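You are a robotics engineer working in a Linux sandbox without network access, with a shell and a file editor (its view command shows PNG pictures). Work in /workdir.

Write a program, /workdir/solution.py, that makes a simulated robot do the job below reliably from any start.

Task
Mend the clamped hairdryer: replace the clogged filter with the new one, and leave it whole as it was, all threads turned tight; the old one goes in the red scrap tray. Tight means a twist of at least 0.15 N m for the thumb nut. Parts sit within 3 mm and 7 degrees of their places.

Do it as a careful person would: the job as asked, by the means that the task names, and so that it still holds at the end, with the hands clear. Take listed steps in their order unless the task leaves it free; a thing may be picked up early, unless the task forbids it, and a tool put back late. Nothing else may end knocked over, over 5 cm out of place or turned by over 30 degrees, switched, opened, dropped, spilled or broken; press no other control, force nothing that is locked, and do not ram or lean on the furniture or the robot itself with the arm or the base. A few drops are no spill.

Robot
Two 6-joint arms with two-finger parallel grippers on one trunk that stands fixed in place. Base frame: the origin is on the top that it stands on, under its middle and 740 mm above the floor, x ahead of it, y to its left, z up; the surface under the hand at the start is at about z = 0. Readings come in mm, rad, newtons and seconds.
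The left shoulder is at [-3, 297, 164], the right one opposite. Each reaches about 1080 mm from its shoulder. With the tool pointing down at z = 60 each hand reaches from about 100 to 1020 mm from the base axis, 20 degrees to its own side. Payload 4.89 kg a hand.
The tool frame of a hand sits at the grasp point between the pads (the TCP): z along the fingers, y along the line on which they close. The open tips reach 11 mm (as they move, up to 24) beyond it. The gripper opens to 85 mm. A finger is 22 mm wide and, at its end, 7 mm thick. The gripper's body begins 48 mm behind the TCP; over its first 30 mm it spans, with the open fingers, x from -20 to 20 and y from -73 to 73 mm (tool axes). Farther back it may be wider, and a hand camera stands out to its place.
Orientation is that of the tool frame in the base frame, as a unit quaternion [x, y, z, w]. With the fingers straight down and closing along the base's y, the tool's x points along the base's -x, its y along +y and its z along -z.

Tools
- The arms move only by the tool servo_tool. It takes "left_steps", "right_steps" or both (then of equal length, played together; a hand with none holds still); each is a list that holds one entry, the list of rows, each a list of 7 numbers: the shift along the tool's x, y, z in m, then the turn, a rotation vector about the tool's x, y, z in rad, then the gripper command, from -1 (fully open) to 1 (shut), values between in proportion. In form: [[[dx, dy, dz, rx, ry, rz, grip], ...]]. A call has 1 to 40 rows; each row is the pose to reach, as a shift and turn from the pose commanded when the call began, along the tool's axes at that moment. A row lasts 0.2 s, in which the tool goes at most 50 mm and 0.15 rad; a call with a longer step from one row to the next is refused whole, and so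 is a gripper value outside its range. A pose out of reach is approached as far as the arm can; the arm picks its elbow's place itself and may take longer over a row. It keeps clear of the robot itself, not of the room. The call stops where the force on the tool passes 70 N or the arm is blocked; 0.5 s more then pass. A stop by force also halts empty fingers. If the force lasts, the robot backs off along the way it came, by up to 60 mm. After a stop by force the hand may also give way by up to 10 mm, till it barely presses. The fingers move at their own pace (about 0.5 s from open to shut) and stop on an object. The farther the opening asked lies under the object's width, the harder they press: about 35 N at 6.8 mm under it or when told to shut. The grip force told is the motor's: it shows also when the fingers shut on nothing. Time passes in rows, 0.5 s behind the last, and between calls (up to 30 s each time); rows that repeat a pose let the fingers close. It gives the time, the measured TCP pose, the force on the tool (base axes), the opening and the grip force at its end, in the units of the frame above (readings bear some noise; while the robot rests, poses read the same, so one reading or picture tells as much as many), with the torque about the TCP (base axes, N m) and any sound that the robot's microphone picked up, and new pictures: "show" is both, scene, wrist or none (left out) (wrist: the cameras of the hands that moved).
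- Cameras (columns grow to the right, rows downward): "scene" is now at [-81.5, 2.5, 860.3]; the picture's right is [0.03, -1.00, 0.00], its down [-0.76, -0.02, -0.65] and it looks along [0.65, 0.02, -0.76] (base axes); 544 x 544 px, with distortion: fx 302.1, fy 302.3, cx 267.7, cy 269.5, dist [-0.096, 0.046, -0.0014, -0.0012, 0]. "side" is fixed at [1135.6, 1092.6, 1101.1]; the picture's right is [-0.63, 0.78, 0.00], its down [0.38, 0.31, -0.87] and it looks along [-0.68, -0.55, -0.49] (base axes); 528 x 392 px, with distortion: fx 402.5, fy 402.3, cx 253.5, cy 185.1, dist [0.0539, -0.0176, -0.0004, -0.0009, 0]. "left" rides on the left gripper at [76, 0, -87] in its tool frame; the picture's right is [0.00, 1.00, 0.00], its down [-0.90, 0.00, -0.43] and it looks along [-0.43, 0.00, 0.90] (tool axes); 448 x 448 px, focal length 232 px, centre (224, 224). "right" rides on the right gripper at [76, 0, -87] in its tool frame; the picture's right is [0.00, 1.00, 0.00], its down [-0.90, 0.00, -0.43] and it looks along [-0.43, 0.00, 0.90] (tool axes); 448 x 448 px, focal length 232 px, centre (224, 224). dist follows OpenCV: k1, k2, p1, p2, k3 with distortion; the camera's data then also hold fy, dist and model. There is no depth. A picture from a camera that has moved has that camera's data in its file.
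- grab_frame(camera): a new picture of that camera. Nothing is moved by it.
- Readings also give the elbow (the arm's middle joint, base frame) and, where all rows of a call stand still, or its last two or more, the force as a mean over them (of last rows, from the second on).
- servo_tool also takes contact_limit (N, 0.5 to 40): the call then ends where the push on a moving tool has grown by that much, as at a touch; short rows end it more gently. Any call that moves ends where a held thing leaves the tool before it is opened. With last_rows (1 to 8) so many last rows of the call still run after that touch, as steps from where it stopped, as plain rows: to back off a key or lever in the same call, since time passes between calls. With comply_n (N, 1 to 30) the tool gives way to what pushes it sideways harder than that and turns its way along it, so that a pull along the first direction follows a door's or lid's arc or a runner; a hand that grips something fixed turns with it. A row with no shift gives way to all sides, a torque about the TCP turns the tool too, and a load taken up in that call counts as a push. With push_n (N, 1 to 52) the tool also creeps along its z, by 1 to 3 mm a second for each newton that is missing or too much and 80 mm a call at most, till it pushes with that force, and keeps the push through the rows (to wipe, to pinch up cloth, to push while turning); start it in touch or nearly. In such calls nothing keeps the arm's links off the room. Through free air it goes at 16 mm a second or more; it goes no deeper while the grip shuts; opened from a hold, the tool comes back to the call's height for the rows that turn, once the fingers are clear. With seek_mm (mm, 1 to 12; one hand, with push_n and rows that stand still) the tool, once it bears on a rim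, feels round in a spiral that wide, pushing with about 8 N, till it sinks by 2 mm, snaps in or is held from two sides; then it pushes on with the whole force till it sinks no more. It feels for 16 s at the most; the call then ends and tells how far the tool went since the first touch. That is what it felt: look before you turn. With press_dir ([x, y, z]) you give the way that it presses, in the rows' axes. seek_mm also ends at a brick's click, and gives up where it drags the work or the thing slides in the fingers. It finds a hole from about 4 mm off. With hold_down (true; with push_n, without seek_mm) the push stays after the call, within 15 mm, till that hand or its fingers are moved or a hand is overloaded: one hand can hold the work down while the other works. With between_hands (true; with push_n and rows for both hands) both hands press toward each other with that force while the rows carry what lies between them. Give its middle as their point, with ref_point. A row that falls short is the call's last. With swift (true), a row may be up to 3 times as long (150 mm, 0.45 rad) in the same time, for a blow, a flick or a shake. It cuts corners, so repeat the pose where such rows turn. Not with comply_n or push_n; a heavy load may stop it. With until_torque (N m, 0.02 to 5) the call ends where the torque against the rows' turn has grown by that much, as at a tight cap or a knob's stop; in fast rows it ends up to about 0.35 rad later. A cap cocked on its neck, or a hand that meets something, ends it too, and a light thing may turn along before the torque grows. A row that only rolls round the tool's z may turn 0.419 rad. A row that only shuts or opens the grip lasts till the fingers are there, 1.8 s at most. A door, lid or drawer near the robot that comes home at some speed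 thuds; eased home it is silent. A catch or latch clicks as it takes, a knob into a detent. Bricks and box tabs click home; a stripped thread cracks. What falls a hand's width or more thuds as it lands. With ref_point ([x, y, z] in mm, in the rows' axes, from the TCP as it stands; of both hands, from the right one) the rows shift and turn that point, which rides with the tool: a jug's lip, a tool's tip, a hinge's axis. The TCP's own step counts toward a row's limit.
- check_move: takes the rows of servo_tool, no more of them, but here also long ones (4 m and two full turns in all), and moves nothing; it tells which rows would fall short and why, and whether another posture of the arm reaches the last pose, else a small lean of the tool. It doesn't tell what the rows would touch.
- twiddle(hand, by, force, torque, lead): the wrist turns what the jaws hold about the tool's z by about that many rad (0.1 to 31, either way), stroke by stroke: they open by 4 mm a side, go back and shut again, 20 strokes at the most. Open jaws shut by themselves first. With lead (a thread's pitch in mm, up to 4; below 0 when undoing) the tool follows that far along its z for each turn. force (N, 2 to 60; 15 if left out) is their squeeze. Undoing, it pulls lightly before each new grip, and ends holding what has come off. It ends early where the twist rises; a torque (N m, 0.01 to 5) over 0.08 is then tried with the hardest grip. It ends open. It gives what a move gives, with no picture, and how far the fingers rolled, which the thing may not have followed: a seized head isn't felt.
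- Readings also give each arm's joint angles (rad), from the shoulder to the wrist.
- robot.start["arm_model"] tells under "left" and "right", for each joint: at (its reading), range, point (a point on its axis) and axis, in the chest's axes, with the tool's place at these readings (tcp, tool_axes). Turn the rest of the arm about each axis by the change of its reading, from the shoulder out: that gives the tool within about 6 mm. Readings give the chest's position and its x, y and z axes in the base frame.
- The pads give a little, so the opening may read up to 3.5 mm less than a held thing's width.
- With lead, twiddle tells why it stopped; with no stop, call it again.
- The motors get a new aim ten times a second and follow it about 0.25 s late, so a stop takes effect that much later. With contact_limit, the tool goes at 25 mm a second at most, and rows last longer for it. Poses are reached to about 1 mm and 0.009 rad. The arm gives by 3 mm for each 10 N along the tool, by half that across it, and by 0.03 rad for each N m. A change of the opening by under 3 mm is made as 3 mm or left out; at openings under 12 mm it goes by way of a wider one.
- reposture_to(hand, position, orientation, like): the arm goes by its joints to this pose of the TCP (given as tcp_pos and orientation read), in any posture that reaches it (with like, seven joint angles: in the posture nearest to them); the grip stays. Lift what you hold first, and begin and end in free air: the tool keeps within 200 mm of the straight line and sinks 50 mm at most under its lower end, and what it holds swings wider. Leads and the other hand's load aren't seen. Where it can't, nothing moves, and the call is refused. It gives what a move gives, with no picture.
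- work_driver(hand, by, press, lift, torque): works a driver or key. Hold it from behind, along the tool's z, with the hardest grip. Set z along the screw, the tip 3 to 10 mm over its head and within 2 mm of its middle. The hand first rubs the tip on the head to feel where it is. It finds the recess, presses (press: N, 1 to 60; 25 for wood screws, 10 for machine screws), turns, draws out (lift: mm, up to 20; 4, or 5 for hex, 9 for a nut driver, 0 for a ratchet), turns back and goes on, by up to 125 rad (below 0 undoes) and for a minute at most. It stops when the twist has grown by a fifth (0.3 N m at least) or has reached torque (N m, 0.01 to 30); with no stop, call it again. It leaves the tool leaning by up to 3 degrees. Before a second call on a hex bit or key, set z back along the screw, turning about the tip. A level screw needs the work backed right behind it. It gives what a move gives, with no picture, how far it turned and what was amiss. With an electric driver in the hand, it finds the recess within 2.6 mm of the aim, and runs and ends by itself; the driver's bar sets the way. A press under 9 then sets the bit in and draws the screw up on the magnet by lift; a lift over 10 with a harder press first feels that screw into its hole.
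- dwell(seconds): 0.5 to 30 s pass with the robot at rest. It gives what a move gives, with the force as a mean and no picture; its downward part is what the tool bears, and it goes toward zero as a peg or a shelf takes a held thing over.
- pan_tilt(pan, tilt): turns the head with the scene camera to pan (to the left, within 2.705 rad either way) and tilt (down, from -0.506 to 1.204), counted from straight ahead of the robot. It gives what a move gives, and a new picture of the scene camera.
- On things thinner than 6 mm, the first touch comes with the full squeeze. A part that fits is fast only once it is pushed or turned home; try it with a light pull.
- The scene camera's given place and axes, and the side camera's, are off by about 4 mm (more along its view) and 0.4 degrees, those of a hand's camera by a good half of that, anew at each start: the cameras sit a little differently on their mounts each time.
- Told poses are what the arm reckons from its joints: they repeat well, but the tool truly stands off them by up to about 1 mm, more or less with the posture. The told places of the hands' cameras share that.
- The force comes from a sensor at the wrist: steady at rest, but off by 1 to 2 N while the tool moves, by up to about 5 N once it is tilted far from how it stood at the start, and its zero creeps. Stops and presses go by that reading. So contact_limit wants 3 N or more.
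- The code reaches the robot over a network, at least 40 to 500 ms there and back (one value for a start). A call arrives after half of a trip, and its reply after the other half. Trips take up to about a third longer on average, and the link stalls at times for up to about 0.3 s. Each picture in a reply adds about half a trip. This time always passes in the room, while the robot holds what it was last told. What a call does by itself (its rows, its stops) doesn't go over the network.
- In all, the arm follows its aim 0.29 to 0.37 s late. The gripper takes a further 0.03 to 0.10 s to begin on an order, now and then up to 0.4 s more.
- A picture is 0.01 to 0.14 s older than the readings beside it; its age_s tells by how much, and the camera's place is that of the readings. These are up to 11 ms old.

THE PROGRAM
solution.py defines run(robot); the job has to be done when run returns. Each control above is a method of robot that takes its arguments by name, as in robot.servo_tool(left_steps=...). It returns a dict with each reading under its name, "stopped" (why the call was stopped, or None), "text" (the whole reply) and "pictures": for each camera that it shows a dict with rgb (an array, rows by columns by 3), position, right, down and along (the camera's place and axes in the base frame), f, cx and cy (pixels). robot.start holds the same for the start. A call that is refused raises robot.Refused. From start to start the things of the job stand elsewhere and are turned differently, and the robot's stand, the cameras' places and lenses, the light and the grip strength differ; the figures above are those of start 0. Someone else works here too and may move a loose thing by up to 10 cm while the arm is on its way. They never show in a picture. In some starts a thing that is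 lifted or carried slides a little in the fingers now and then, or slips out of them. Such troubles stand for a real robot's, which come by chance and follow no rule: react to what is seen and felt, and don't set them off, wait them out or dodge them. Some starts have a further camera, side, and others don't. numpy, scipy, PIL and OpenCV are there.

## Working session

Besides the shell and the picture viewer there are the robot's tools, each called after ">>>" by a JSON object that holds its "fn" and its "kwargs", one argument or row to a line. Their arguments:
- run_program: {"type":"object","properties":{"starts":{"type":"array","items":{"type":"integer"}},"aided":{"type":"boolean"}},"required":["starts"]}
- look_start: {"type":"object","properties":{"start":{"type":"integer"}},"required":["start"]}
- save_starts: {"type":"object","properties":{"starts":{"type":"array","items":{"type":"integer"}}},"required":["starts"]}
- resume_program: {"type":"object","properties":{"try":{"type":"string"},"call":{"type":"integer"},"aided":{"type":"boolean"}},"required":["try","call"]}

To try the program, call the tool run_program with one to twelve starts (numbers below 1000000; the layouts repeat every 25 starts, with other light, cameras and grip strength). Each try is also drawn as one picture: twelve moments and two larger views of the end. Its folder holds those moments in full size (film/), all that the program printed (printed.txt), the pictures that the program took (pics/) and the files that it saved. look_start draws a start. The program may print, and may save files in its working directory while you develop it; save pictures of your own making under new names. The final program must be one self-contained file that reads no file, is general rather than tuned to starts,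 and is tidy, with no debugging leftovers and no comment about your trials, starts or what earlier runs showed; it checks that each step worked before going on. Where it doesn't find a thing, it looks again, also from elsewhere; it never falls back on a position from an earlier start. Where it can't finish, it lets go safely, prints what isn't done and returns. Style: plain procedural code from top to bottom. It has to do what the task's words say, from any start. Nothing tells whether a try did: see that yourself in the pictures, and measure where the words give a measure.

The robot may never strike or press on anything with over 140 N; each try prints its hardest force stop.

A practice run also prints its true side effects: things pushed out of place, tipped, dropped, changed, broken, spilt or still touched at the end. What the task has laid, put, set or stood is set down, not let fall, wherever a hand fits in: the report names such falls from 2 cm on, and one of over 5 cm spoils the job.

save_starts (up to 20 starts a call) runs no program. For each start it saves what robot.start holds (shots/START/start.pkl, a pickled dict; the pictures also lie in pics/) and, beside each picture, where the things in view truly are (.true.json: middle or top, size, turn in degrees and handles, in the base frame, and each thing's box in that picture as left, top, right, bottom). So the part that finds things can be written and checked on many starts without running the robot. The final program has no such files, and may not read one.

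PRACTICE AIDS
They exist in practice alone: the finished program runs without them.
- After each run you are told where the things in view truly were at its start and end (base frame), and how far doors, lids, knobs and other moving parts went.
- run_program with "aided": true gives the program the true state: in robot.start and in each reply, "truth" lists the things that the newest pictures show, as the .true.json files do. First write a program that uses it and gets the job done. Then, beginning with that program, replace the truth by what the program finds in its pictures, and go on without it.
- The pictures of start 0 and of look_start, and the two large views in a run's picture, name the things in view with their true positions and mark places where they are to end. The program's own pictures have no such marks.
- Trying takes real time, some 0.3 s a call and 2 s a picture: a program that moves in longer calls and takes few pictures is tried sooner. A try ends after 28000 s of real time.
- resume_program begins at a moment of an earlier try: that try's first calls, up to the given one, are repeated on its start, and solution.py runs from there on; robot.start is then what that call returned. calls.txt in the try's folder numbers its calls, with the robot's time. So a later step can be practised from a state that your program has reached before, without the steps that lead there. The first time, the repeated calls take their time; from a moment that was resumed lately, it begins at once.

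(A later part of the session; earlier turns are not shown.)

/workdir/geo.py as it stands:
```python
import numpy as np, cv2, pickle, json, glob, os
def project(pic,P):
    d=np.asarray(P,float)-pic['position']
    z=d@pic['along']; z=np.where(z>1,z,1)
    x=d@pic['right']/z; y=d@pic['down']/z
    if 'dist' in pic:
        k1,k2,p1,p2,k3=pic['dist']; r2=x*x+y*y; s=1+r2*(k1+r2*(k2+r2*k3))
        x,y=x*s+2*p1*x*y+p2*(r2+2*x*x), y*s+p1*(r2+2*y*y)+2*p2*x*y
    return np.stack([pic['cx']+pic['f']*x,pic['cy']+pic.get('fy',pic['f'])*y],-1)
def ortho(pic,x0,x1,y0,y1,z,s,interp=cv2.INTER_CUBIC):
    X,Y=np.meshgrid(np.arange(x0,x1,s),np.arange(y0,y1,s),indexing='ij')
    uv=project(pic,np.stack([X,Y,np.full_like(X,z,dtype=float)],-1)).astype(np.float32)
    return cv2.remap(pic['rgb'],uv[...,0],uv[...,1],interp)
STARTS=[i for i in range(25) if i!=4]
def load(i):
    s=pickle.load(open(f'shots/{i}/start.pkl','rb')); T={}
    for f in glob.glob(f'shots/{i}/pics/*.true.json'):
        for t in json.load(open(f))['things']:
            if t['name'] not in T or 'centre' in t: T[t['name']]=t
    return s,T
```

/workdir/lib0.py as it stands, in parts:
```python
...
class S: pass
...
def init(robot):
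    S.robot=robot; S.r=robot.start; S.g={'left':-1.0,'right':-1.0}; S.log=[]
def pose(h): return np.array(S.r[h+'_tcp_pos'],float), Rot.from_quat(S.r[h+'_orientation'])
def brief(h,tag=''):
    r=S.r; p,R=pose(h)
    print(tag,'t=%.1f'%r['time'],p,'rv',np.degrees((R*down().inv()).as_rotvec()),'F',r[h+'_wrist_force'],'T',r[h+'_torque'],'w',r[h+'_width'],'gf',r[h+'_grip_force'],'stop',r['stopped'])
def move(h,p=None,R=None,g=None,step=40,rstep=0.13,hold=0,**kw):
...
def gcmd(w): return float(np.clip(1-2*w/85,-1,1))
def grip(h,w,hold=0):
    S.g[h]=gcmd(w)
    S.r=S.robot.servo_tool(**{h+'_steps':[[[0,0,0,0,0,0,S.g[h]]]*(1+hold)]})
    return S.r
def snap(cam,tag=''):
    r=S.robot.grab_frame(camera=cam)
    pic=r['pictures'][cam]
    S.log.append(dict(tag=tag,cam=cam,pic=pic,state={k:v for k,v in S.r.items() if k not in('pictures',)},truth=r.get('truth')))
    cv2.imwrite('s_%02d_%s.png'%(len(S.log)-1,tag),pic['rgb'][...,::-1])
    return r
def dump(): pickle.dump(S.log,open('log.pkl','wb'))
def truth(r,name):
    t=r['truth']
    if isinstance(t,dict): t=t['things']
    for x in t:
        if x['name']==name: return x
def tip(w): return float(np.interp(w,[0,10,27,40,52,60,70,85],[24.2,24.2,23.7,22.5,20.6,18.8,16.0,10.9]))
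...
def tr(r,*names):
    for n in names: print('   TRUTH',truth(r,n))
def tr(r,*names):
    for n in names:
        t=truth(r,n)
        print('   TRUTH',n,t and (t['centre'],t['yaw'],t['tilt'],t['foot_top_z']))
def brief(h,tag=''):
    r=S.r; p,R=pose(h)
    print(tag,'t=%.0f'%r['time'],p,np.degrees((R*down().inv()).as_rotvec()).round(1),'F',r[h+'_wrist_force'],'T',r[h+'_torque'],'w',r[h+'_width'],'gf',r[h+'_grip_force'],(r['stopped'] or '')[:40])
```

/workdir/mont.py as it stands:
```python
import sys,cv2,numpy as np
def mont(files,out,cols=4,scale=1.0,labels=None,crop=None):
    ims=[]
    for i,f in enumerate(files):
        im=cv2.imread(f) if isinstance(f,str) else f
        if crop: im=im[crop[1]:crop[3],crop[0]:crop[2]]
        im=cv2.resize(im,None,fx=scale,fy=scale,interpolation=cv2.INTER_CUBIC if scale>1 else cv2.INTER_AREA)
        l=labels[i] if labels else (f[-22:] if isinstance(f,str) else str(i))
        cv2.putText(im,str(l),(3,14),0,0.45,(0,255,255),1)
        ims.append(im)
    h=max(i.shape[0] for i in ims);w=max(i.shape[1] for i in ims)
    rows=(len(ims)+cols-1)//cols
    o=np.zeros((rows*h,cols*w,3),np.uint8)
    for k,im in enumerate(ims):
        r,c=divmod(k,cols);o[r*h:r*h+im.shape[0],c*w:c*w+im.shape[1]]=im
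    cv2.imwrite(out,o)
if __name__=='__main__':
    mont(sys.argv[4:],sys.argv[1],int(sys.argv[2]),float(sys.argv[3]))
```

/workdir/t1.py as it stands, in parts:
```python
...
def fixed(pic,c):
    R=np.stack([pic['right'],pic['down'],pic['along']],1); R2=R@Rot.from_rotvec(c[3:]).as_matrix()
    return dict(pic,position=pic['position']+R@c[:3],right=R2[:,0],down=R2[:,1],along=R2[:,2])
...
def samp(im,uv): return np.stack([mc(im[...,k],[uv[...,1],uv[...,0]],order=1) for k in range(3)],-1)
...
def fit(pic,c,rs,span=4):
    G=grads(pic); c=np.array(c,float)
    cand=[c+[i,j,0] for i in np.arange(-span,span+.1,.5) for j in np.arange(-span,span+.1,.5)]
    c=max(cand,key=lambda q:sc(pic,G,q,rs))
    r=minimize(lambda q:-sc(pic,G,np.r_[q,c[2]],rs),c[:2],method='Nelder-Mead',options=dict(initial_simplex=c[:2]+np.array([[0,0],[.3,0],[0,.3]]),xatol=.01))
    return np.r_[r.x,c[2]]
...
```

>>> {"fn": "run_program", "kwargs": {
  "starts": [1,2,3,5,6,7],
  "aided": true
}}

```text
start 1: the program ran to its end; ended at 585 s after 180 calls; force stops 0; side effects: none; picture: runs/010_start1/film.png
truly, at the start (base frame, mm): clamped hairdryer middle [584.0, -142.0, 95.0], turned 65.0 degrees; new filter middle [505.0, -346.0, 12.0], turned -20.0 degrees; lint screen middle [580.0, -179.0, 172.0], turned 65.0 degrees; intake cover middle [580.0, -179.0, 167.0], turned 65.0 degrees; thumb nut middle [580.0, -179.0, 189.0], turned 65.0 degrees; red scrap tray top [545.0, 151.0, 5.0], turned 79.0 degrees; spares tray middle [508.0, -390.0, 6.0], turned 70.0 degrees; red scrap tray middle [545.0, 151.0, 11.0], turned 79.0 degrees; dryer leaflet middle [226.0, -67.0, 133.0], turned 99.0 degrees
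truly, at the end (base frame, mm): clamped hairdryer middle [583.0, -143.0, 95.0], turned 65.0 degrees; new filter middle [579.0, -179.0, 160.0], turned -88.0 degrees; lint screen middle [579.0, -179.0, 172.0], turned 66.0 degrees; intake cover middle [580.0, -180.0, 167.0], turned 65.0 degrees; thumb nut middle [579.0, -179.0, 189.0], turned 55.0 degrees; clogged filter middle [546.0, 150.0, 12.0], turned 75.0 degrees; red scrap tray top [545.0, 151.0, 5.0], turned 79.0 degrees; spares tray middle [508.0, -390.0, 6.0], turned 70.0 degrees; red scrap tray middle [545.0, 151.0, 11.0], turned 79.0 degrees; dryer leaflet middle [227.0, -67.0, 133.0], turned 100.0 degrees
 t=288 [  0.2  -0.3 -23.4] tilt 0 yaw 71.0 w 41.6 3.1 
  carried clogge t=293 [ -0.1  -0.6 -24.3] tilt 0 yaw 75.0 w 41.6 3.0 
  parked (array([ 1., -1.]), 0)
  moved new filter [0. 0.] [  2. -51.]
  grip new fi t=316 [ -0.3   0.  -17.2] tilt 0 yaw -18.0 w 41.3 2.9 
  lift new fi t=317 [ -0.5   0.  -17.5] tilt 0 yaw -18.0 w 41.3 3.3 
  over new fi t=323 [ -1.7   0.6 -17.4] tilt 1 yaw -88.0 w 41.3 2.5 
  touch new fi t=326 [ -1.4   0.3 -16.9] tilt 1 yaw -88.0 w 41.3 2.9 ght hand): the force on the tool changed by as muc
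  seek new fi t=330 [ -1.5   0.8 -17.1] tilt 1 yaw -88.0 w 41.3 3.1 ght hand): it sank and bears again, or is held fro
   TRUTH new filter ([580.0, -179.0, 160.0], -88.0, 0, [152.0, 167.0])
  moved lint screen [1. 1.] [0. 0.]
  grip lint s t=345 [ -1.6   0.2 -18. ] tilt 0 yaw 66.0 w 51.4 15.3 
  lift lint s t=346 [ -1.3   0.2 -18.5] tilt 0 yaw 66.0 w 51.4 15.9 
  over lint s t=352 [ -1.7   0.2 -18.7] tilt 0 yaw 66.0 w 51.4 15.7 
  touch lint s t=360 [ -1.6   0.  -18. ] tilt 0 yaw 66.0 w 51.4 15.8 ight hand): the force on the tool changed by as mu
   TRUTH lint screen ([580.0, -179.0, 172.0], 66.0, 0, [167.0, 177.0])
  moved intake cover [1. 0.] [0. 0.]
  grip intake t=374 [ -0.3   0.5 -16.3] tilt 0 yaw 65.0 w 59.5 15.7 
  lift intake t=375 [ -1.1   1.  -16.4] tilt 1 yaw 65.0 w 59.5 15.7 
  over intake t=381 [ -0.8   0.4 -16.1] tilt 1 yaw 66.0 w 59.5 16.2 
  touch intake t=390 [ -1.2   0.2 -16.5] tilt 0 yaw 66.0 w 59.5 15.6 ight hand): the force on the tool changed by as mu
  seek intake t=397 [ -0.8   1.  -15.7] tilt 0 yaw 65.0 w 59.5 15.4 ght hand): it sank and bears again, or is held fro
   TRUTH intake cover ([581.0, -180.0, 167.0], 65.0, 0, [152.0, 182.0])
  moved thumb nut [0. 2.] [0. 0.]
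  grip thumb  t=411 [ -0.1   0.7 -18.8] tilt 0 yaw 73.0 w 25.5 16.1 
  lift thumb  t=413 [ -0.7   0.8 -18.9] tilt 0 yaw 74.0 w 25.5 16.2 
  over thumb  t=418 [ -0.2   0.7 -18.8] tilt 0 yaw 73.0 w 25.5 16.0 
  touch thumb  t=424 [ -0.1   0.4 -18.6] tilt 0 yaw 74.0 w 25.5 16.2 ght hand): the force on the tool changed by as muc
tw t=487 [ 580.3 -179.2  210.4] [   0.1    0.7 -140.1] F [-0.5, 0.4, -0.2] T [-0.03, -0.1, 0.0] w 38.8 gf 0.1 
tw t=550 [ 579.8 -179.8  207.2] [  -0.1    0.9 -140. ] F [0.0, 0.2, 0.0] T [-0.01, -0.03, 0.0] w 38.8 gf 0.0 
tw t=583 [ 580.1 -179.9  206.3] [-0.1 -0.1 42.3] F [-0.4, 0.0, 0.0] T [0.01, -0.05, -0.02] w 38.8 gf 0.1 the twist at the wrist rose to the torqu
   TRUTH thumb nut ([579.0, -179.0, 189.0], 55.0, 0, [182.0, 196.0])

start 2: the program ran to its end; ended at 594 s after 175 calls; force stops 0; side effects: none; picture: runs/010_start2/film.png
truly, at the start (base frame, mm): clamped hairdryer middle [565.0, 48.0, 95.0], turned 50.0 degrees; new filter middle [551.0, -260.0, 12.0], turned -75.0 degrees; lint screen middle [551.0, 13.0, 172.0], turned 50.0 degrees; intake cover middle [551.0, 13.0, 167.0], turned 50.0 degrees; thumb nut middle [551.0, 13.0, 189.0], turned 50.0 degrees; red scrap tray top [478.0, 299.0, 5.0], turned 99.0 degrees; spares tray middle [547.0, -301.0, 6.0], turned 94.0 degrees; red scrap tray middle [478.0, 299.0, 11.0], turned 99.0 degrees
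truly, at the end (base frame, mm): clamped hairdryer middle [564.0, 47.0, 95.0], turned 50.0 degrees; new filter middle [551.0, 12.0, 160.0], turned 15.0 degrees; lint screen middle [550.0, 12.0, 172.0], turned 46.0 degrees; intake cover middle [551.0, 12.0, 167.0], turned 50.0 degrees; thumb nut middle [550.0, 12.0, 189.0], turned 31.0 degrees; clogged filter middle [478.0, 300.0, 12.0], turned 48.0 degrees; red scrap tray top [478.0, 299.0, 5.0], turned 99.0 degrees; red scrap tray middle [478.0, 299.0, 11.0], turned 99.0 degrees; dryer leaflet middle [210.0, 2.0, 133.0], turned 101.0 degrees; spares tray middle [547.0, -301.0, 6.0], turned 94.0 degrees
5] tilt 0 yaw 50.0 w 51.3 17.6 
  parked (array([0., 0.]), 0)
  grip clogge t=289 [  0.1   0.1 -16.3] tilt 0 yaw 49.0 w 45.1 2.2 
  lift clogge t=292 [ -0.4  -0.2 -17.4] tilt 0 yaw 49.0 w 45.1 2.0 
  carried clogge t=296 [  0.    0.2 -17.3] tilt 0 yaw 49.0 w 45.1 2.0 
  parked (array([0., 1.]), 0)
  moved new filter [0. 0.] [0. 0.]
  grip new fi t=321 [  0.6   0.8 -17.2] tilt 0 yaw -74.0 w 45.1 1.9 
  lift new fi t=323 [  0.1   1.  -17.8] tilt 0 yaw -74.0 w 44.9 2.4 
  over new fi t=329 [ -0.4   0.4 -18.1] tilt 0 yaw 12.0 w 44.9 1.8 
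  touch new fi t=339 [ -0.4   0.2 -16.7] tilt 0 yaw 13.0 w 44.4 2.0 ight hand): the force on the tool changed by as mu
   TRUTH new filter ([550.0, 13.0, 160.0], 13.0, 0, [152.0, 167.0])
  moved lint screen [0. 0.] [0. 0.]
  grip lint s t=354 [  0.2  -0.4 -17.2] tilt 0 yaw 49.0 w 50.8 17.3 
  lift lint s t=355 [  0.4  -0.3 -16.8] tilt 1 yaw 49.0 w 50.8 17.4 
  over lint s t=362 [  0.5  -0.5 -16.8] tilt 0 yaw 49.0 w 50.8 17.3 
  touch lint s t=367 [  0.7  -0.4 -16.8] tilt 1 yaw 49.0 w 50.8 17.4 ight hand): the force on the tool changed by as mu
  seek lint s t=377 [ -0.7  -0.5 -14.2] tilt 0 yaw 46.0 w 50.4 12.5 ght hand): it sank and bears again, or is held fro
   TRUTH lint screen ([550.0, 12.0, 172.0], 46.0, 0, [167.0, 177.0])
  moved intake cover [0. 0.] [0. 0.]
  grip intake t=391 [ -0.9  -0.3 -16.3] tilt 0 yaw 50.0 w 59.2 17.2 
  lift intake t=393 [ -0.7   0.  -16.5] tilt 0 yaw 50.0 w 59.2 17.6 
  over intake t=399 [ -0.2  -0.2 -16.3] tilt 0 yaw 50.0 w 59.2 17.2 
  touch intake t=406 [ -0.5  -0.3 -16.3] tilt 0 yaw 50.0 w 59.2 16.9 ight hand): the force on the tool changed by as mu
   TRUTH intake cover ([551.0, 12.0, 167.0], 50.0, 0, [152.0, 182.0])
  moved thumb nut [0. 0.] [0. 0.]
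  grip thumb  t=421 [  0.    0.6 -18.8] tilt 0 yaw 45.0 w 25.5 17.5 
  lift thumb  t=422 [  0.3   0.1 -18. ] tilt 0 yaw 45.0 w 25.5 17.8 
  over thumb  t=428 [  0.6   0.3 -19.2] tilt 0 yaw 45.0 w 25.5 17.1 
  touch thumb  t=432 [  0.5   0.1 -18.1] tilt 0 yaw 45.0 w 25.5 17.6 ight hand): the force on the tool changed by as mu
tw t=496 [550.7  12.2 210.9] [  -0.8    0.7 -120. ] F [-0.5, 0.2, 0.1] T [-0.05, -0.07, 0.0] w 39.2 gf 0.2 
tw t=558 [550.5  12.8 207.8] [   0.     0.6 -120.3] F [0.1, -0.3, -0.4] T [0.08, 0.01, -0.03] w 38.7 gf 0.1 
tw t=592 [550.2  11.9 207.6] [ 0.6  0.2 43.4] F [-0.1, 0.0, -0.3] T [0.0, -0.02, -0.01] w 39.2 gf 0.1 the twist at the wrist rose to the torqu
   TRUTH thumb nut ([550.0, 12.0, 189.0], 31.0, 0, [182.0, 196.0])

start 3: the program ran to its end; ended at 591 s after 178 calls; force stops 0; side effects: none; picture: runs/010_start3/film.png
truly, at the start (base frame, mm): clamped hairdryer middle [420.0, 84.0, 95.0], turned 77.0 degrees; new filter middle [467.0, -148.0, 12.0], turned -102.0 degrees; lint screen middle [424.0, 47.0, 172.0], turned 77.0 degrees; intake cover middle [424.0, 47.0, 167.0], turned 77.0 degrees; thumb nut middle [424.0, 47.0, 189.0], turned 77.0 degrees; red scrap tray top [478.0, 348.0, 5.0], turned 69.0 degrees; spares tray middle [492.0, -147.0, 6.0], turned 69.0 degrees; red scrap tray middle [478.0, 348.0, 11.0], turned 69.0 degrees
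truly, at the end (base frame, mm): clamped hairdryer middle [420.0, 83.0, 95.0], turned 77.0 degrees; new filter middle [423.0, 46.0, 160.0], turned -165.0 degrees; lint screen middle [423.0, 46.0, 172.0], turned 76.0 degrees; intake cover middle [423.0, 47.0, 167.0], turned 77.0 degrees; thumb nut middle [424.0, 46.0, 189.0], turned 132.0 degrees; clogged filter middle [479.0, 348.0, 12.0], turned 75.0 degrees; red scrap tray top [478.0, 348.0, 5.0], turned 69.0 degrees; dryer leaflet middle [216.0, 87.0, 133.0], turned 93.0 degrees; spares tray middle [492.0, -147.0, 6.0], turned 69.0 degrees; red scrap tray middle [478.0, 348.0, 11.0], turned 69.0 degrees
 clogge t=278 [  0.5   0.1 -17.3] tilt 0 yaw 75.0 w 41.6 3.0 
  carried clogge t=282 [  0.4  -0.4 -17.8] tilt 0 yaw 75.0 w 41.6 2.6 
  parked (array([1., 0.]), 0)
  moved new filter [0. 0.] [0. 0.]
  grip new fi t=307 [ -0.4   0.3 -17.7] tilt 0 yaw -100.0 w 41.2 3.6 
  lift new fi t=308 [ -0.1   0.2 -17.8] tilt 1 yaw -100.0 w 41.2 2.9 
  over new fi t=314 [ -1.1   0.6 -17.7] tilt 0 yaw -169.0 w 41.2 2.9 
  touch new fi t=320 [ -0.7   0.5 -16.8] tilt 1 yaw -169.0 w 41.2 3.0 ight hand): the force on the tool changed by as mu
  seek new fi t=331 [  0.    0.4 -14.3] tilt 0 yaw -165.0 w 40.7 2.6 ght hand): it sank and bears again, or is held fro
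   TRUTH new filter ([424.0, 47.0, 160.0], -165.0, 0, [152.0, 167.0])
  moved lint screen [0. 0.] [0. 0.]
  grip lint s t=345 [  1.1   0.9 -17.7] tilt 0 yaw 76.0 w 50.4 17.3 
  lift lint s t=346 [  0.8   0.9 -17.2] tilt 0 yaw 75.0 w 50.4 17.8 
  over lint s t=352 [  0.5   0.5 -17.5] tilt 0 yaw 75.0 w 50.4 17.5 
  touch lint s t=361 [  0.   -0.1 -16.9] tilt 0 yaw 76.0 w 50.4 17.6 ight hand): the force on the tool changed by as mu
   TRUTH lint screen ([424.0, 47.0, 172.0], 76.0, 0, [167.0, 177.0])
  moved intake cover [1. 0.] [0. 0.]
  grip intake t=374 [ -0.5   0.2 -16.6] tilt 0 yaw 78.0 w 58.4 18.1 
  lift intake t=376 [ -0.3   0.9 -16.1] tilt 0 yaw 78.0 w 58.4 17.8 
  over intake t=381 [ -0.7   0.1 -16.7] tilt 0 yaw 78.0 w 58.4 17.6 
  touch intake t=388 [ -1.4   0.  -16.5] tilt 0 yaw 78.0 w 58.4 17.4 ight hand): the force on the tool changed by as mu
  seek intake t=395 [ -0.7   0.  -16.1] tilt 0 yaw 78.0 w 58.4 16.6 ght hand): it sank and bears again, or is held fro
   TRUTH intake cover ([425.0, 47.0, 167.0], 78.0, 0, [152.0, 182.0])
  moved thumb nut [0. 1.] [0. 0.]
  grip thumb  t=409 [ -0.5   0.4 -18.4] tilt 0 yaw -105.0 w 25.6 17.4 
  lift thumb  t=410 [ -0.4   0.7 -17.7] tilt 1 yaw -105.0 w 25.6 17.7 
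  over thumb  t=416 [ -0.3   0.1 -18.4] tilt 0 yaw -105.0 w 25.6 17.6 
  touch thumb  t=419 [ -1.9   0.3 -17.4] tilt 0 yaw -104.0 w 25.6 17.6 ght hand): the force on the tool changed by as muc
tw t=483 [424.  46. 212.] [   0.    -0.8 -109.5] F [-0.4, 0.1, -0.4] T [-0.01, -0.06, 0.01] w 38.9 gf 0.2 
tw t=545 [424.3  45.7 208.8] [  -1.1   -0.1 -109.5] F [-0.3, 0.0, -0.4] T [0.01, -0.04, 0.0] w 38.9 gf 0.1 
tw t=590 [424.4  46.4 207.8] [-0.8  0.5 25. ] F [-0.1, -0.3, -0.2] T [0.06, -0.02, 0.01] w 39.3 gf 0.1 the twist at the wrist rose to the torqu
   TRUTH thumb nut ([424.0, 46.0, 189.0], 132.0, 0, [182.0, 196.0])

start 5: the program ran to its end; ended at 227 s after 23 calls; force stops 0; side effects: none; picture: runs/010_start5/film.png
truly, at the start (base frame, mm): clamped hairdryer middle [613.0, 69.0, 95.0], turned 57.0 degrees; new filter middle [532.0, -276.0, 12.0], turned 73.0 degrees; lint screen middle [604.0, 33.0, 172.0], turned 57.0 degrees; intake cover middle [604.0, 33.0, 167.0], turned 57.0 degrees; thumb nut middle [604.0, 33.0, 189.0], turned 57.0 degrees; red scrap tray top [588.0, 277.0, 5.0], turned 91.0 degrees; red scrap tray middle [588.0, 277.0, 11.0], turned 91.0 degrees; spares tray middle [567.0, -285.0, 6.0], turned 91.0 degrees; dryer leaflet middle [301.0, 26.0, 133.0], turned 101.0 degrees
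truly, at the end (base frame, mm): clamped hairdryer middle [613.0, 68.0, 95.0], turned 57.0 degrees; new filter middle [532.0, -276.0, 12.0], turned 73.0 degrees; lint screen middle [604.0, 32.0, 172.0], turned 57.0 degrees; intake cover middle [604.0, 32.0, 167.0], turned 57.0 degrees; thumb nut middle [496.0, 23.0, 13.0], turned 146.0 degrees; red scrap tray top [588.0, 277.0, 5.0], turned 91.0 degrees; spares tray middle [567.0, -285.0, 6.0], turned 91.0 degrees; red scrap tray middle [588.0, 277.0, 11.0], turned 91.0 degrees
foam 40
tw t=90 [602.8  32.9 211.5] [  -0.7    0.7 -179.9] F [-0.3, 0.2, -0.1] T [-0.02, -0.04, 0.01] w 39.6 gf 0.1 
tw t=154 [603.2  33.3 214. ] [  1.4   0.7 179.6] F [-0.2, 0.1, -0.5] T [-0.03, -0.03, -0.01] w 40.4 gf 0.1 
tw t=216 [603.4  32.9 220.5] [  1.3   1.1 179.4] F [0.0, 0.5, -0.6] T [-0.06, 0.01, -0.02] w 26.0 gf 31.1 it has come off its thread and is still 
  lift thumb  t=218 [ -0.4  -1.  -20.7] tilt 2 yaw -132.0 w 26.0 19.6 
  carried thumb  t=227 [-115.8  484.2  -34.8] tilt 90 yaw 146.0 w 22.0 0.0 
{'name': 'thumb nut', 'centre': [496.0, 23.0, 13.0], 'size': [27.0, 27.0, 14.0], 'yaw': 146.0, 'tilt': 90, 'foot_top_z': [-5.0, 32.0]}
ABORT lost

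start 6: the program ran to its end; ended at 326 s after 100 calls; force stops 0; side effects: none; picture: runs/010_start6/film.png
truly, at the start (base frame, mm): clamped hairdryer middle [504.0, -25.0, 95.0], turned 122.0 degrees; new filter middle [509.0, -329.0, 12.0], turned 140.0 degrees; lint screen middle [532.0, -49.0, 172.0], turned 122.0 degrees; intake cover middle [532.0, -49.0, 167.0], turned 122.0 degrees; thumb nut middle [532.0, -49.0, 189.0], turned 122.0 degrees; red scrap tray top [501.0, 200.0, 5.0], turned 88.0 degrees; spares tray middle [548.0, -309.0, 6.0], turned 92.0 degrees; red scrap tray middle [501.0, 200.0, 11.0], turned 88.0 degrees
truly, at the end (base frame, mm): clamped hairdryer middle [504.0, -26.0, 95.0], turned 121.0 degrees; new filter middle [508.0, -329.0, 12.0], turned 136.0 degrees; intake cover middle [510.0, -524.0, 15.0], turned 122.0 degrees; thumb nut middle [589.0, -514.0, 7.0], turned -55.0 degrees; clogged filter middle [502.0, 200.0, 12.0], turned 121.0 degrees; red scrap tray top [501.0, 200.0, 5.0], turned 88.0 degrees; dryer leaflet middle [258.0, -66.0, 133.0], turned 90.0 degrees; red scrap tray middle [501.0, 200.0, 11.0], turned 88.0 degrees; spares tray middle [548.0, -309.0, 6.0], turned 92.0 degrees
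truly, parts that move: pink aftercare box inner wall turns from 90 (shut) to 0 (open) degrees: 0 at the start, 0 to 0 on the way, 0 at the end
foam 40
tw t=91 [531.7 -49.1 210.1] [  -0.9    0.4 -179.9] F [-0.4, -0.9, -0.3] T [0.13, -0.07, 0.0] w 40.2 gf 0.1 
tw t=154 [532.5 -48.8 211.7] [  1.6   0.9 179.9] F [0.0, -0.1, 0.3] T [0.0, -0.01, 0.02] w 40.2 gf 0.0 
tw t=201 [532.8 -48.6 219. ] [  1.4   1.3 179.6] F [-0.8, -0.5, -0.2] T [0.05, -0.13, 0.02] w 26.2 gf 25.0 it has come off its thread and is still 
  lift thumb  t=202 [ -0.3  -0.5 -20. ] tilt 0 yaw 124.0 w 26.2 24.7 
  carried thumb  t=212 [  0.4  -0.1 -19.3] tilt 1 yaw -55.0 w 26.2 24.1 
  parked (array([0., 0.]), 0)
  grip intake t=230 [ -0.3   0.2 -16.4] tilt 0 yaw 122.0 w 58.8 19.2 
  lift intake t=233 [ -0.1   0.1 -16.2] tilt 0 yaw 122.0 w 58.8 19.0 
  carried intake t=238 [ -0.5  -0.3 -17. ] tilt 0 yaw 122.0 w 58.8 19.4 
  parked (array([1., 0.]), 0)
  grip lint s t=255 [ -0.2  -0.2 -17.9] tilt 0 yaw 122.0 w 52.1 18.8 
  lift lint s t=258 [  0.3  -0.2 -18. ] tilt 0 yaw 122.0 w 52.1 19.2 
  carried lint s t=264 [  0.5  -0.3 -18.4] tilt 0 yaw 122.0 w 52.1 18.6 
  parked (array([1., 0.]), 0)
  grip clogge t=283 [ -0.2  -0.1 -17.6] tilt 0 yaw 122.0 w 42.0 5.6 
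  lift clogge t=286 [  0.8  -0.6 -23.8] tilt 0 yaw 121.0 w 41.6 3.8 
  carried clogge t=291 [  1.4   0.2 -23.5] tilt 0 yaw 121.0 w 41.6 3.9 
  parked (array([1., 0.]), 0)
  moved new filter [0. 0.] [0. 0.]
  grip new fi t=318 [  0.1   0.1 -17.8] tilt 0 yaw 138.0 w 41.3 3.0 
  lift new fi t=319 [  0.    0.3 -18.2] tilt 1 yaw 137.0 w 42.7 9.8 
  over new fi t=326 [ -23.7 -279.3 -210.4] tilt 0 yaw 136.0 w 40.2 0.0 
{'name': 'new filter', 'centre': [508.0, -329.0, 12.0], 'size': [52.0, 52.0, 15.0], 'yaw': 136.0, 'tilt': 0, 'foot_top_z': [5.0, 20.0]}
ABORT lost

start 7: the program ran to its end; ended at 298 s after 72 calls; force stops 0; side effects: none; picture: runs/010_start7/film.png
truly, at the start (base frame, mm): clamped hairdryer middle [514.0, -11.0, 95.0], turned 87.0 degrees; new filter middle [489.0, -305.0, 12.0], turned 92.0 degrees; lint screen middle [524.0, -46.0, 172.0], turned 87.0 degrees; intake cover middle [524.0, -46.0, 167.0], turned 87.0 degrees; thumb nut middle [524.0, -46.0, 189.0], turned 87.0 degrees; red scrap tray top [451.0, 208.0, 5.0], turned 92.0 degrees; red scrap tray middle [451.0, 208.0, 11.0], turned 92.0 degrees; spares tray middle [520.0, -304.0, 6.0], turned 103.0 degrees
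truly, at the end (base frame, mm): clamped hairdryer middle [514.0, -11.0, 95.0], turned 87.0 degrees; new filter middle [489.0, -305.0, 12.0], turned 92.0 degrees; lint screen middle [409.0, -501.0, 5.0], turned 86.0 degrees; intake cover middle [488.0, -500.0, 15.0], turned 87.0 degrees; thumb nut middle [569.0, -490.0, 7.0], turned 75.0 degrees; clogged filter middle [524.0, -47.0, 160.0], turned 83.0 degrees; red scrap tray top [451.0, 208.0, 5.0], turned 92.0 degrees; spares tray middle [520.0, -304.0, 6.0], turned 103.0 degrees; dryer leaflet middle [210.0, -9.0, 133.0], turned 82.0 degrees; red scrap tray middle [451.0, 208.0, 11.0], turned 92.0 degrees
foam 44
tw t=92 [523.1 -46.1 210.3] [  0.7   0.9 180. ] F [-0.7, 0.2, 0.9] T [-0.03, -0.11, -0.01] w 39.3 gf 0.1 
tw t=155 [524.  -46.3 212. ] [  0.2   0.5 180. ] F [-0.1, 0.6, -0.2] T [-0.08, -0.02, 0.0] w 39.9 gf 0.0 
tw t=216 [524.1 -46.3 218.2] [ -0.5   0.7 179.5] F [-0.8, 0.7, -0.7] T [-0.1, -0.11, -0.01] w 25.6 gf 37.8 it has come off its thread and is still 
  lift thumb  t=218 [  0.2  -0.5 -18.7] tilt 1 yaw -105.0 w 25.6 20.3 
  carried thumb  t=227 [  0.    0.3 -19.1] tilt 1 yaw 75.0 w 25.6 19.2 
  parked (array([0., 0.]), 0)
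  grip intake t=244 [ -0.9   0.4 -15.8] tilt 0 yaw 87.0 w 59.6 21.6 
  lift intake t=246 [ -1.1  -0.6 -16.1] tilt 0 yaw 87.0 w 59.6 22.5 
  carried intake t=252 [ -1.2  -0.2 -16.2] tilt 0 yaw 87.0 w 59.6 22.3 
  parked (array([-1.,  0.]), 0)
  grip lint s t=269 [ -0.2  -0.2 -16.5] tilt 0 yaw 86.0 w 52.1 22.3 
  lift lint s t=271 [ -0.6  -0.4 -16.9] tilt 0 yaw 86.0 w 52.1 22.4 
  carried lint s t=277 [ -0.1  -0.6 -17.6] tilt 0 yaw 86.0 w 52.1 22.2 
  parked (array([ 0., -1.]), 0)
  grip clogge t=294 [  0.2   0.1 -16.1] tilt 0 yaw 84.0 w 45.1 0.6 ft hand): the held thing left the tool; the comman
  lift clogge t=297 [  0.1  -0.7 -90.3] tilt 0 yaw 83.0 w 44.1 0.0 
{'name': 'clogged filter', 'centre': [524.0, -47.0, 160.0], 'size': [52.0, 52.0, 15.0], 'yaw': 83.0, 'tilt': 0, 'foot_top_z': [152.0, 167.0]}
ABORT lost
```

```bash
cd /workdir; grep -h "clogge" runs/010_start1/printed.txt runs/010_start3/printed.txt; grep -h "thumb\|^tw" runs/010_start[123]/printed.txt | grep "lift\|carried\|come off" | head -20 | cut -c1-110; python3 -c "
from mont import *
import glob
g=lambda p:sorted(glob.glob(p))
a=cv2.imread(g('runs/010_start5/s_*lost*')[0])[200:380,180:360]
ims=[cv2.resize(a,(448,448),interpolation=cv2.INTER_CUBIC)]+g('runs/010_start6/s_*lift_new*')+g('runs/010_start1/s_*far_new*')+g('runs/010_start1/s_*near_new*')
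mont(ims,'v/a.png',4,1)"
```

```text
  grip clogge t=286 [ -0.8  -0.4 -17.5] tilt 0 yaw 66.0 w 42.0 4.0 
  lift clogge t=288 [  0.2  -0.3 -23.4] tilt 0 yaw 71.0 w 41.6 3.1 
  carried clogge t=293 [ -0.1  -0.6 -24.3] tilt 0 yaw 75.0 w 41.6 3.0 
  grip clogge t=275 [  0.4   0.3 -16.6] tilt 0 yaw 76.0 w 41.6 3.6 
  lift clogge t=278 [  0.5   0.1 -17.3] tilt 0 yaw 75.0 w 41.6 3.0 
  carried clogge t=282 [  0.4  -0.4 -17.8] tilt 0 yaw 75.0 w 41.6 2.6 
tw t=210 [ 580.1 -179.6  218.6] [ -0.5  -0.2 159.1] F [-0.3, 0.6, -0.5] T [-0.08, -0.04, 0.0] w 25.9 gf 27.1 i
  lift thumb  t=211 [ -0.2   0.5 -18.3] tilt 1 yaw -129.0 w 25.9 16.9 
  carried thumb  t=220 [ -0.3   0.2 -18.1] tilt 1 yaw 71.0 w 25.9 16.9 
  lift thumb  t=413 [ -0.7   0.8 -18.9] tilt 0 yaw 74.0 w 25.5 16.2 
tw t=214 [550.3  12.6 219.1] [ -0.5   0.4 179.3] F [-0.2, -0.1, -0.4] T [0.0, -0.01, -0.01] w 25.5 gf 26.0 it 
  lift thumb  t=215 [  0.8   0.  -19.7] tilt 1 yaw -136.0 w 25.5 25.4 
  carried thumb  t=224 [  0.4   0.1 -19.6] tilt 1 yaw 45.0 w 25.5 26.3 
  lift thumb  t=422 [  0.3   0.1 -18. ] tilt 0 yaw 45.0 w 25.5 17.8 
tw t=200 [424.8  46.4 218.4] [  -0.5   -1.4 -169.6] F [-0.1, 0.4, -1.0] T [-0.07, 0.0, -0.01] w 25.6 gf 30.3 i
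  lift thumb  t=202 [ -1.2  -0.1 -19.4] tilt 0 yaw 85.0 w 25.6 18.0 
  carried thumb  t=210 [ -0.4   0.5 -19.6] tilt 1 yaw -105.0 w 25.6 18.6 
  lift thumb  t=410 [ -0.4   0.7 -17.7] tilt 1 yaw -105.0 w 25.6 17.7 
```

View /workdir/v/a.png

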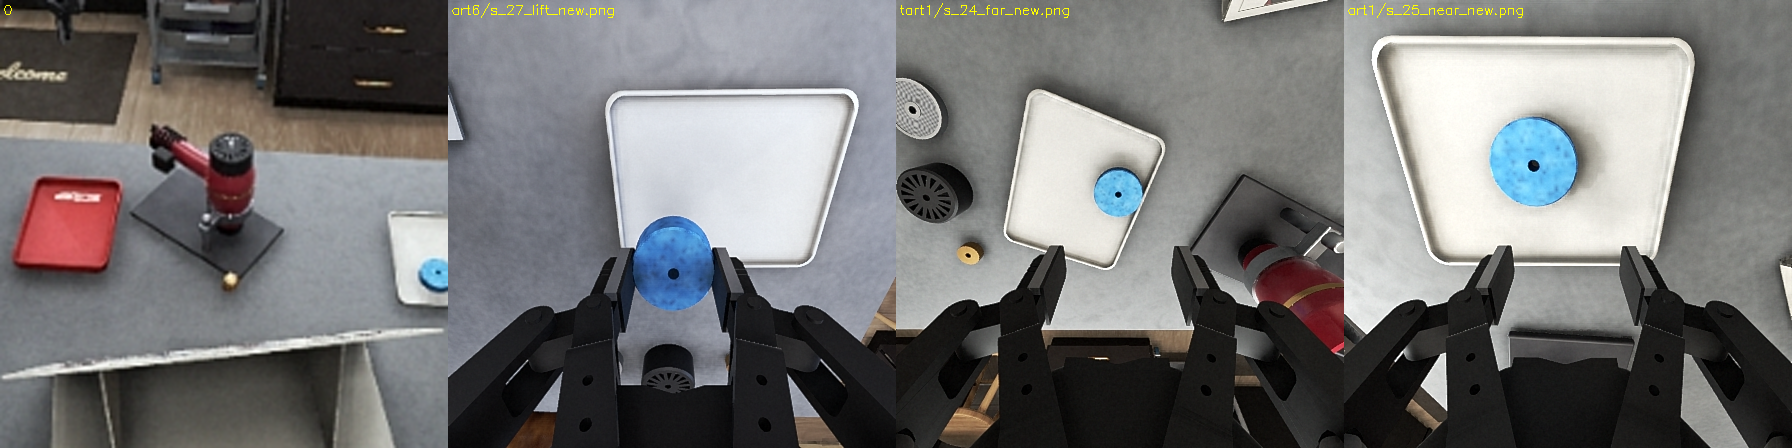

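```bash
cd /workdir; awk '$2>314 && $2<324' runs/010_start2/calls.txt | tr '\n' ';'; cat > m1.py <<'E'
def run(robot):
    init(robot)
    h='right'; p,R=pose(h); print(p); S.g[h]=gcmd(62)
    p=np.array([551,-260,29.])
    def poll(n):
        o=[]
        for i in range(n):
            S.r=robot.dwell(seconds=0.5); o.append('%.1f/%.1f'%(S.r['right_width'],S.r['right_grip_force']))
        return ' '.join(o)
    for w,ramp in ((42,0),(36,0),(30,0),(22,0),(0,0),(42,1),(36,1),(30,1)):
        move(h,p+[0,0,10],R,gcmd(60),hold=3)
        r=robot.grab_frame(camera=h); c=np.array(truth(r,'new filter')['centre'])
        q=np.r_[c[:2],5+2+tip(w+1)]
        move(h,q,R,step=3)
        S.g[h]=gcmd(w)
        if ramp: S.r=robot.servo_tool(right_steps=[[[0,0,0,0,0,0,gcmd(x)] for x in np.linspace(55,w,12)]])
        else: grip(h,w)
        print(w,ramp,(S.r['stopped'] or '')[20:50],poll(6))
        z0=pose(h)[0][2]
        move(h,q+[0,0,15],R,step=4)
        a=poll(6)
        S.r=robot.dwell(seconds=10)
        r=snap(h,'w%d'%w); t=truth(r,'new filter'); print('     up',a,'slid',round(pose(h)[0][2]-z0-(t['centre'][2]-12.5),1),t['tilt'])
        move(h,q-[0,0,3],R,step=1.5,contact_limit=3)
        grip(h,60,1)
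    dump()
E
cat lib0.py m1.py > solution.py
```

```text
85 316.4 s servo_tool;86 316.4 s grab_frame;87 317.4 s servo_tool;88 319.5 s servo_tool;89 321.0 s servo_tool;90 321.1 s grab_frame;91 322.9 s servo_tool;92 323.0 s grab_frame;
```

>>> {"fn": "resume_program", "kwargs": {
  "try": "010_start2",
  "call": 87,
  "aided": true
}}

```text
start 2: the program ran to its end; ended at 593 s after 168 calls; force stops 0; side effects: none; picture: runs/011_start2/film.png
truly, at the start (base frame, mm): clamped hairdryer middle [565.0, 48.0, 95.0], turned 50.0 degrees; new filter middle [551.0, -260.0, 12.0], turned -75.0 degrees; lint screen middle [551.0, 13.0, 172.0], turned 50.0 degrees; intake cover middle [551.0, 13.0, 167.0], turned 50.0 degrees; thumb nut middle [551.0, 13.0, 189.0], turned 50.0 degrees; red scrap tray top [478.0, 299.0, 5.0], turned 99.0 degrees; spares tray middle [547.0, -301.0, 6.0], turned 94.0 degrees; red scrap tray middle [478.0, 299.0, 11.0], turned 99.0 degrees
truly, at the end (base frame, mm): clamped hairdryer middle [564.0, 47.0, 95.0], turned 50.0 degrees; new filter middle [553.0, -260.0, 12.0], turned -71.0 degrees; lint screen middle [471.0, -455.0, 5.0], turned 49.0 degrees; intake cover middle [551.0, -455.0, 15.0], turned 50.0 degrees; thumb nut middle [631.0, -445.0, 7.0], turned 45.0 degrees; clogged filter middle [478.0, 300.0, 12.0], turned 48.0 degrees; red scrap tray top [478.0, 299.0, 5.0], turned 99.0 degrees; spares tray middle [547.0, -301.0, 6.0], turned 94.0 degrees; red scrap tray middle [478.0, 299.0, 11.0], turned 99.0 degrees; dryer leaflet middle [210.0, 2.0, 133.0], turned 101.0 degrees
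[ 551.1 -259.7   49.4]
42 0  43.6/2.7 43.6/2.7 43.6/2.9 43.6/3.1 43.6/2.3 43.6/3.0
     up 43.1/1.9 43.1/2.0 43.1/2.8 43.1/2.3 43.1/1.6 43.1/2.5 slid 0.8 1
36 0  38.5/5.7 38.5/5.8 38.5/4.8 38.5/5.6 38.5/5.2 38.5/5.4
     up 38.1/4.4 38.1/4.6 38.1/4.4 38.1/4.9 38.1/5.4 38.1/5.3 slid 0.7 0
30 0  33.2/9.5 33.2/10.1 33.2/10.2 33.2/9.9 33.2/10.1 33.2/10.5
     up 33.2/9.9 33.2/10.1 33.2/9.4 33.2/9.6 33.2/9.8 33.2/9.8 slid 0.1 1
22 0  28.4/22.1 28.4/22.9 28.4/22.4 28.4/22.5 28.4/22.3 28.4/22.9
     up 28.4/22.3 28.4/22.3 28.4/22.2 28.4/22.8 28.4/22.7 28.4/22.4 slid 0.3 0
0 0  28.4/22.6 28.4/22.8 28.4/22.8 28.4/23.1 28.4/23.4 28.4/23.0
     up 28.4/22.2 28.4/22.9 28.4/22.4 28.4/22.4 28.4/22.5 28.4/22.1 slid 0.7 0
42 1  42.9/1.8 42.9/2.5 42.9/2.6 42.9/2.3 42.9/2.2 42.9/2.1
     up 42.9/2.0 42.9/1.9 42.9/2.2 42.9/2.5 42.9/2.0 42.9/2.2 slid 0.4 0
36 1  38.1/5.3 38.1/5.6 38.1/5.2 38.1/5.5 38.1/4.9 38.1/5.5
     up 37.6/4.8 37.6/4.9 37.6/4.5 37.6/5.1 37.6/5.0 37.6/5.1 slid 0.9 1
30 1  33.2/10.4 33.2/10.0 33.2/10.9 32.8/10.2 32.8/10.8 32.8/10.1
     up 32.8/10.2 32.8/9.8 32.8/10.0 32.8/10.0 32.8/10.0 32.8/10.3 slid -0.3 1
```

```bash
cd /workdir; cat > m1.py <<'E'
def run(robot):
    init(robot)
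    h='right'; p,R=pose(h); S.g[h]=gcmd(62); A=np.array([550.5,12.4])
    F=np.array([551,-260.])
    for w in (30,38,22):
        r=robot.grab_frame(camera=h); c=np.array(truth(r,'new filter')['centre'])
        q=np.r_[c[:2],5+2.5+tip(w+3)]
        move(h,q+[0,0,15],R,gcmd(60),hold=2); move(h,q,R,step=3)
        S.g[h]=gcmd(w)
        S.r=robot.servo_tool(right_steps=[[[0,0,0,0,0,0,gcmd(x)] for x in np.linspace(55,w,12)]])
        S.r=robot.dwell(seconds=1)
        move(h,[*F,240],R); move(h,[*A,240],R); move(h,[*A,221],R,step=10); move(h,[*A,221],R)
        r=snap(h,'over'); tr(r,'new filter')
        move(h,[*A,170],R,step=1.5,contact_limit=3); brief(h,'touch%d'%w)
        if pose(h)[0][2]>190:
            S.r=robot.servo_tool(right_steps=[[[0,0,0,0,0,0,S.g[h]]]*5],push_n=3,seek_mm=4); brief(h,'seek')
        r=snap(h,'on'); tr(r,'new filter')
        if pose(h)[0][2]<190:
            p0=pose(h)[0]+[0,0,8]; move(h,p0,R,step=2); o=[]
            for ax in (0,1):
                for sg in (1,-1):
                    move(h,p0,R); move(h,p0+R.apply(np.eye(3)[ax]*4*sg),R,step=0.4,contact_limit=3); o.append(R.inv().apply(pose(h)[0]-p0)[ax].round(1))
            move(h,p0,R); print('play',o)
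            r=snap(h,'play'); tr(r,'new filter')
        move(h,[*pose(h)[0][:2],240],R,step=4); r=snap(h,'off'); tr(r,'new filter')
        move(h,[*F,240],R); move(h,[*F,45],R); move(h,[*F,20],R,step=1.5,contact_limit=3); grip(h,60,1); move(h,[*F,60],R)
    dump()
E
cat lib0.py m1.py > solution.py
```

```text
(no output)
```

>>> {"fn": "resume_program", "kwargs": {
  "try": "010_start2",
  "call": 87,
  "aided": true
}}

```text
start 2: the program ran to its end; ended at 434 s after 71 calls; force stops 0; side effects: none; picture: runs/012_start2/film.png
truly, at the start (base frame, mm): clamped hairdryer middle [565.0, 48.0, 95.0], turned 50.0 degrees; new filter middle [551.0, -260.0, 12.0], turned -75.0 degrees; lint screen middle [551.0, 13.0, 172.0], turned 50.0 degrees; intake cover middle [551.0, 13.0, 167.0], turned 50.0 degrees; thumb nut middle [551.0, 13.0, 189.0], turned 50.0 degrees; red scrap tray top [478.0, 299.0, 5.0], turned 99.0 degrees; spares tray middle [547.0, -301.0, 6.0], turned 94.0 degrees; red scrap tray middle [478.0, 299.0, 11.0], turned 99.0 degrees
truly, at the end (base frame, mm): clamped hairdryer middle [564.0, 46.0, 95.0], turned 49.0 degrees; new filter middle [551.0, -261.0, 12.0], turned -71.0 degrees; lint screen middle [471.0, -455.0, 5.0], turned 49.0 degrees; intake cover middle [551.0, -455.0, 15.0], turned 50.0 degrees; thumb nut middle [631.0, -445.0, 7.0], turned 45.0 degrees; clogged filter middle [478.0, 300.0, 12.0], turned 48.0 degrees; red scrap tray top [478.0, 299.0, 5.0], turned 99.0 degrees; spares tray middle [547.0, -301.0, 6.0], turned 94.0 degrees; red scrap tray middle [478.0, 299.0, 11.0], turned 99.0 degrees; dryer leaflet middle [210.0, 2.0, 133.0], turned 101.0 degrees
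   TRUTH new filter ([551.0, 12.0, 202.0], -72.0, 0, [194.0, 209.0])
touch30 t=334 [550.5  12.7 216. ] [  0.1   0.9 -86. ] F [0.1, -0.3, 0.4] T [0.05, 0.0, -0.01] w 33.2 gf 9.6 stopped in row 6 (right hand): the force
seek t=338 [550.1  12.6 215.9] [  0.5   0.1 -86. ] F [0.2, -0.3, 0.2] T [0.07, -0.06, 0.0] w 33.2 gf 10.2 stopped in row 5 (right hand): it sank a
   TRUTH new filter ([551.0, 12.0, 197.0], -72.0, 0, [189.0, 204.0])
   TRUTH new filter ([550.0, 12.0, 221.0], -72.0, 0, [213.0, 228.0])
   TRUTH new filter ([550.0, 13.0, 202.0], -71.0, 0, [194.0, 210.0])
touch38 t=368 [550.6  12.6 205.4] [  0.1   0.5 -85.5] F [0.7, -0.2, 0.9] T [0.05, 0.04, -0.01] w 39.2 gf 3.7 stopped in row 13 (right hand): the forc
seek t=378 [550.8  12.8 176.8] [ -0.8   1.  -85.4] F [0.2, -0.1, 0.3] T [0.02, 0.06, -0.03] w 40.7 gf 6.8 
   TRUTH new filter ([551.0, 13.0, 160.0], -70.0, 0, [153.0, 168.0])
play [np.float64(0.3), np.float64(0.0), np.float64(-0.4), np.float64(-0.4)]
   TRUTH new filter ([551.0, 13.0, 169.0], -71.0, 0, [161.0, 176.0])
   TRUTH new filter ([551.0, 12.0, 217.0], -72.0, 4, [207.0, 227.0])
   TRUTH new filter ([551.0, 12.0, 201.0], -71.0, 0, [193.0, 209.0])
touch22 t=420 [550.3  12.3 216.6] [  0.    1.1 -85.7] F [0.3, -0.3, 0.2] T [0.06, 0.04, 0.0] w 29.7 gf 17.2 stopped in row 6 (right hand): the force
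seek t=423 [550.   12.1 216.6] [  0.3   0.8 -85.8] F [0.7, -0.1, 0.6] T [0.09, 0.05, -0.01] w 29.7 gf 18.3 stopped in row 5 (right hand): it sank a
   TRUTH new filter ([550.0, 11.0, 197.0], -71.0, 0, [189.0, 204.0])
   TRUTH new filter ([550.0, 11.0, 220.0], -71.0, 1, [212.0, 228.0])
```

```bash
cd /workdir; cat > t2.py <<'E'
from t1 import *
def LL(n): return pickle.load(open(f'runs/{n}/log.pkl','rb'))
def tru(e,name):
    for x in e['truth']:
        if x['name']==name: return x
def calib(log):
    obs=[]
    for e in log:
        if e['tag']=='cal':
            A=np.r_[tru(e,'thumb nut')['centre'][:2],196]
            c=fit(e['pic'],A,[13.1,3.0],7); obs.append((e['pic'],project(e['pic'],c)))
    def res(q):
        return np.r_[np.concatenate([project(fixed(p,q[:6]),q[6:])-uv for p,uv in obs])/0.2,q[:3]/2.5,q[3:6]/0.005,(q[8]-196)/0.7]
    r=least_squares(res,np.r_[np.zeros(6),A]); print(r.x[:3],np.degrees(r.x[3:6]),r.x[6:]-A,np.abs(r.fun[:8]*0.2).max().round(2))
    return r.x[:6],r.x[6:]
if __name__=='__main__':
    ims=[]
    for n in ('010_start1','010_start2','010_start3','010_start5','010_start6','010_start7'):
        log=LL(n); C,A=calib(log)
        for e in log:
            if e['tag']=='seat_intake':
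                p=fixed(e['pic'],C); c=np.r_[A[:2],182]
                a=np.linspace(0,2*np.pi,360,endpoint=False); rr=np.arange(8,30,1.)
                P=c+rr[:,None,None]*np.stack([np.cos(a),np.sin(a),0*a],1)
                I=samp(p['rgb'].astype(float),project(p,P)).mean(-1); F=np.fft.rfft(I,axis=1)/180
                N=np.abs(F[8:15,10:22]).sum(0).argmax()+10; print('  N',N,np.abs(F[:,N]).round(0), 'phase',np.degrees(np.angle(-F[8:14,N].sum().conj()))/N,tru(e,'intake cover')['yaw']%(360/N))
                o=ortho(p,c[0]-36,c[0]+36,c[1]-36,c[1]+36,c[2],0.2)[...,::-1].copy(); o=(255*np.clip(o/130.,0,1)**0.8).astype(np.uint8)
                for r in (13.5,24,28.5,30): cv2.ellipse(o,(180,180),(int(r*5),int(r*5)),0,60,200,(0,255,0),1)
                ims.append(o)
    mont(ims[:4],'v/a.png',4,1)
E
python3 t2.py
```

```text
[ 0.1   4.34 -4.28] [0.05 0.03 0.01] [ 0.4  -0.37 -0.47] 0.32
  N 16 [ 0.  1.  0.  3. 10. 22. 28. 31. 35. 37. 39. 34. 38. 42. 39. 18.  2.  0.  0.  2.  3.  6.] phase 8.328880594571206 20.0
[-1.4   2.07  0.39] [-0.09  0.09  0.07] [-0.03  0.65 -0.03] 0.11
  N 16 [ 0.  0.  0.  1.  5.  9. 13. 16. 17. 18. 19. 19. 15. 21. 25. 17.  5.  1.  0.  1.  1.  3.] phase -6.4982045333915694 5.0
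[ 0.64  2.05 -1.71] [-0.03 -0.22 -0.14] [ 0.86 -0.09 -0.18] 0.35
  N 16 [ 0.  0.  0.  1.  8. 22. 27. 31. 35. 37. 38. 37. 32. 39. 42. 31.  4.  1.  1.  0.  1.  1.] phase -1.5088908195367576 9.5
[-1.1   3.31  1.11] [-0.18 -0.08 -0.01] [-0.66  0.25 -0.03] 0.09
[-0.98  2.04  0.55] [-0.1  -0.    0.01] [ 0.45  0.46 -0.05] 0.31
  N 16 [ 1.  0.  0.  1.  6. 17. 20. 23. 24. 24. 24. 24. 22. 19. 27. 30. 13.  1.  0.  0.  1.  0.] phase -2.015554660924797 9.5
[-1.9   1.45 -1.63] [0.02 0.16 0.11] [-0.17 -0.11 -0.16] 0.14
  N 16 [ 1.  1.  1.  1.  5. 14. 18. 22. 25. 28. 30. 30. 28. 27. 31. 30.  9.  0.  0.  1.  0.  2.] phase 7.826767889405683 19.5
```

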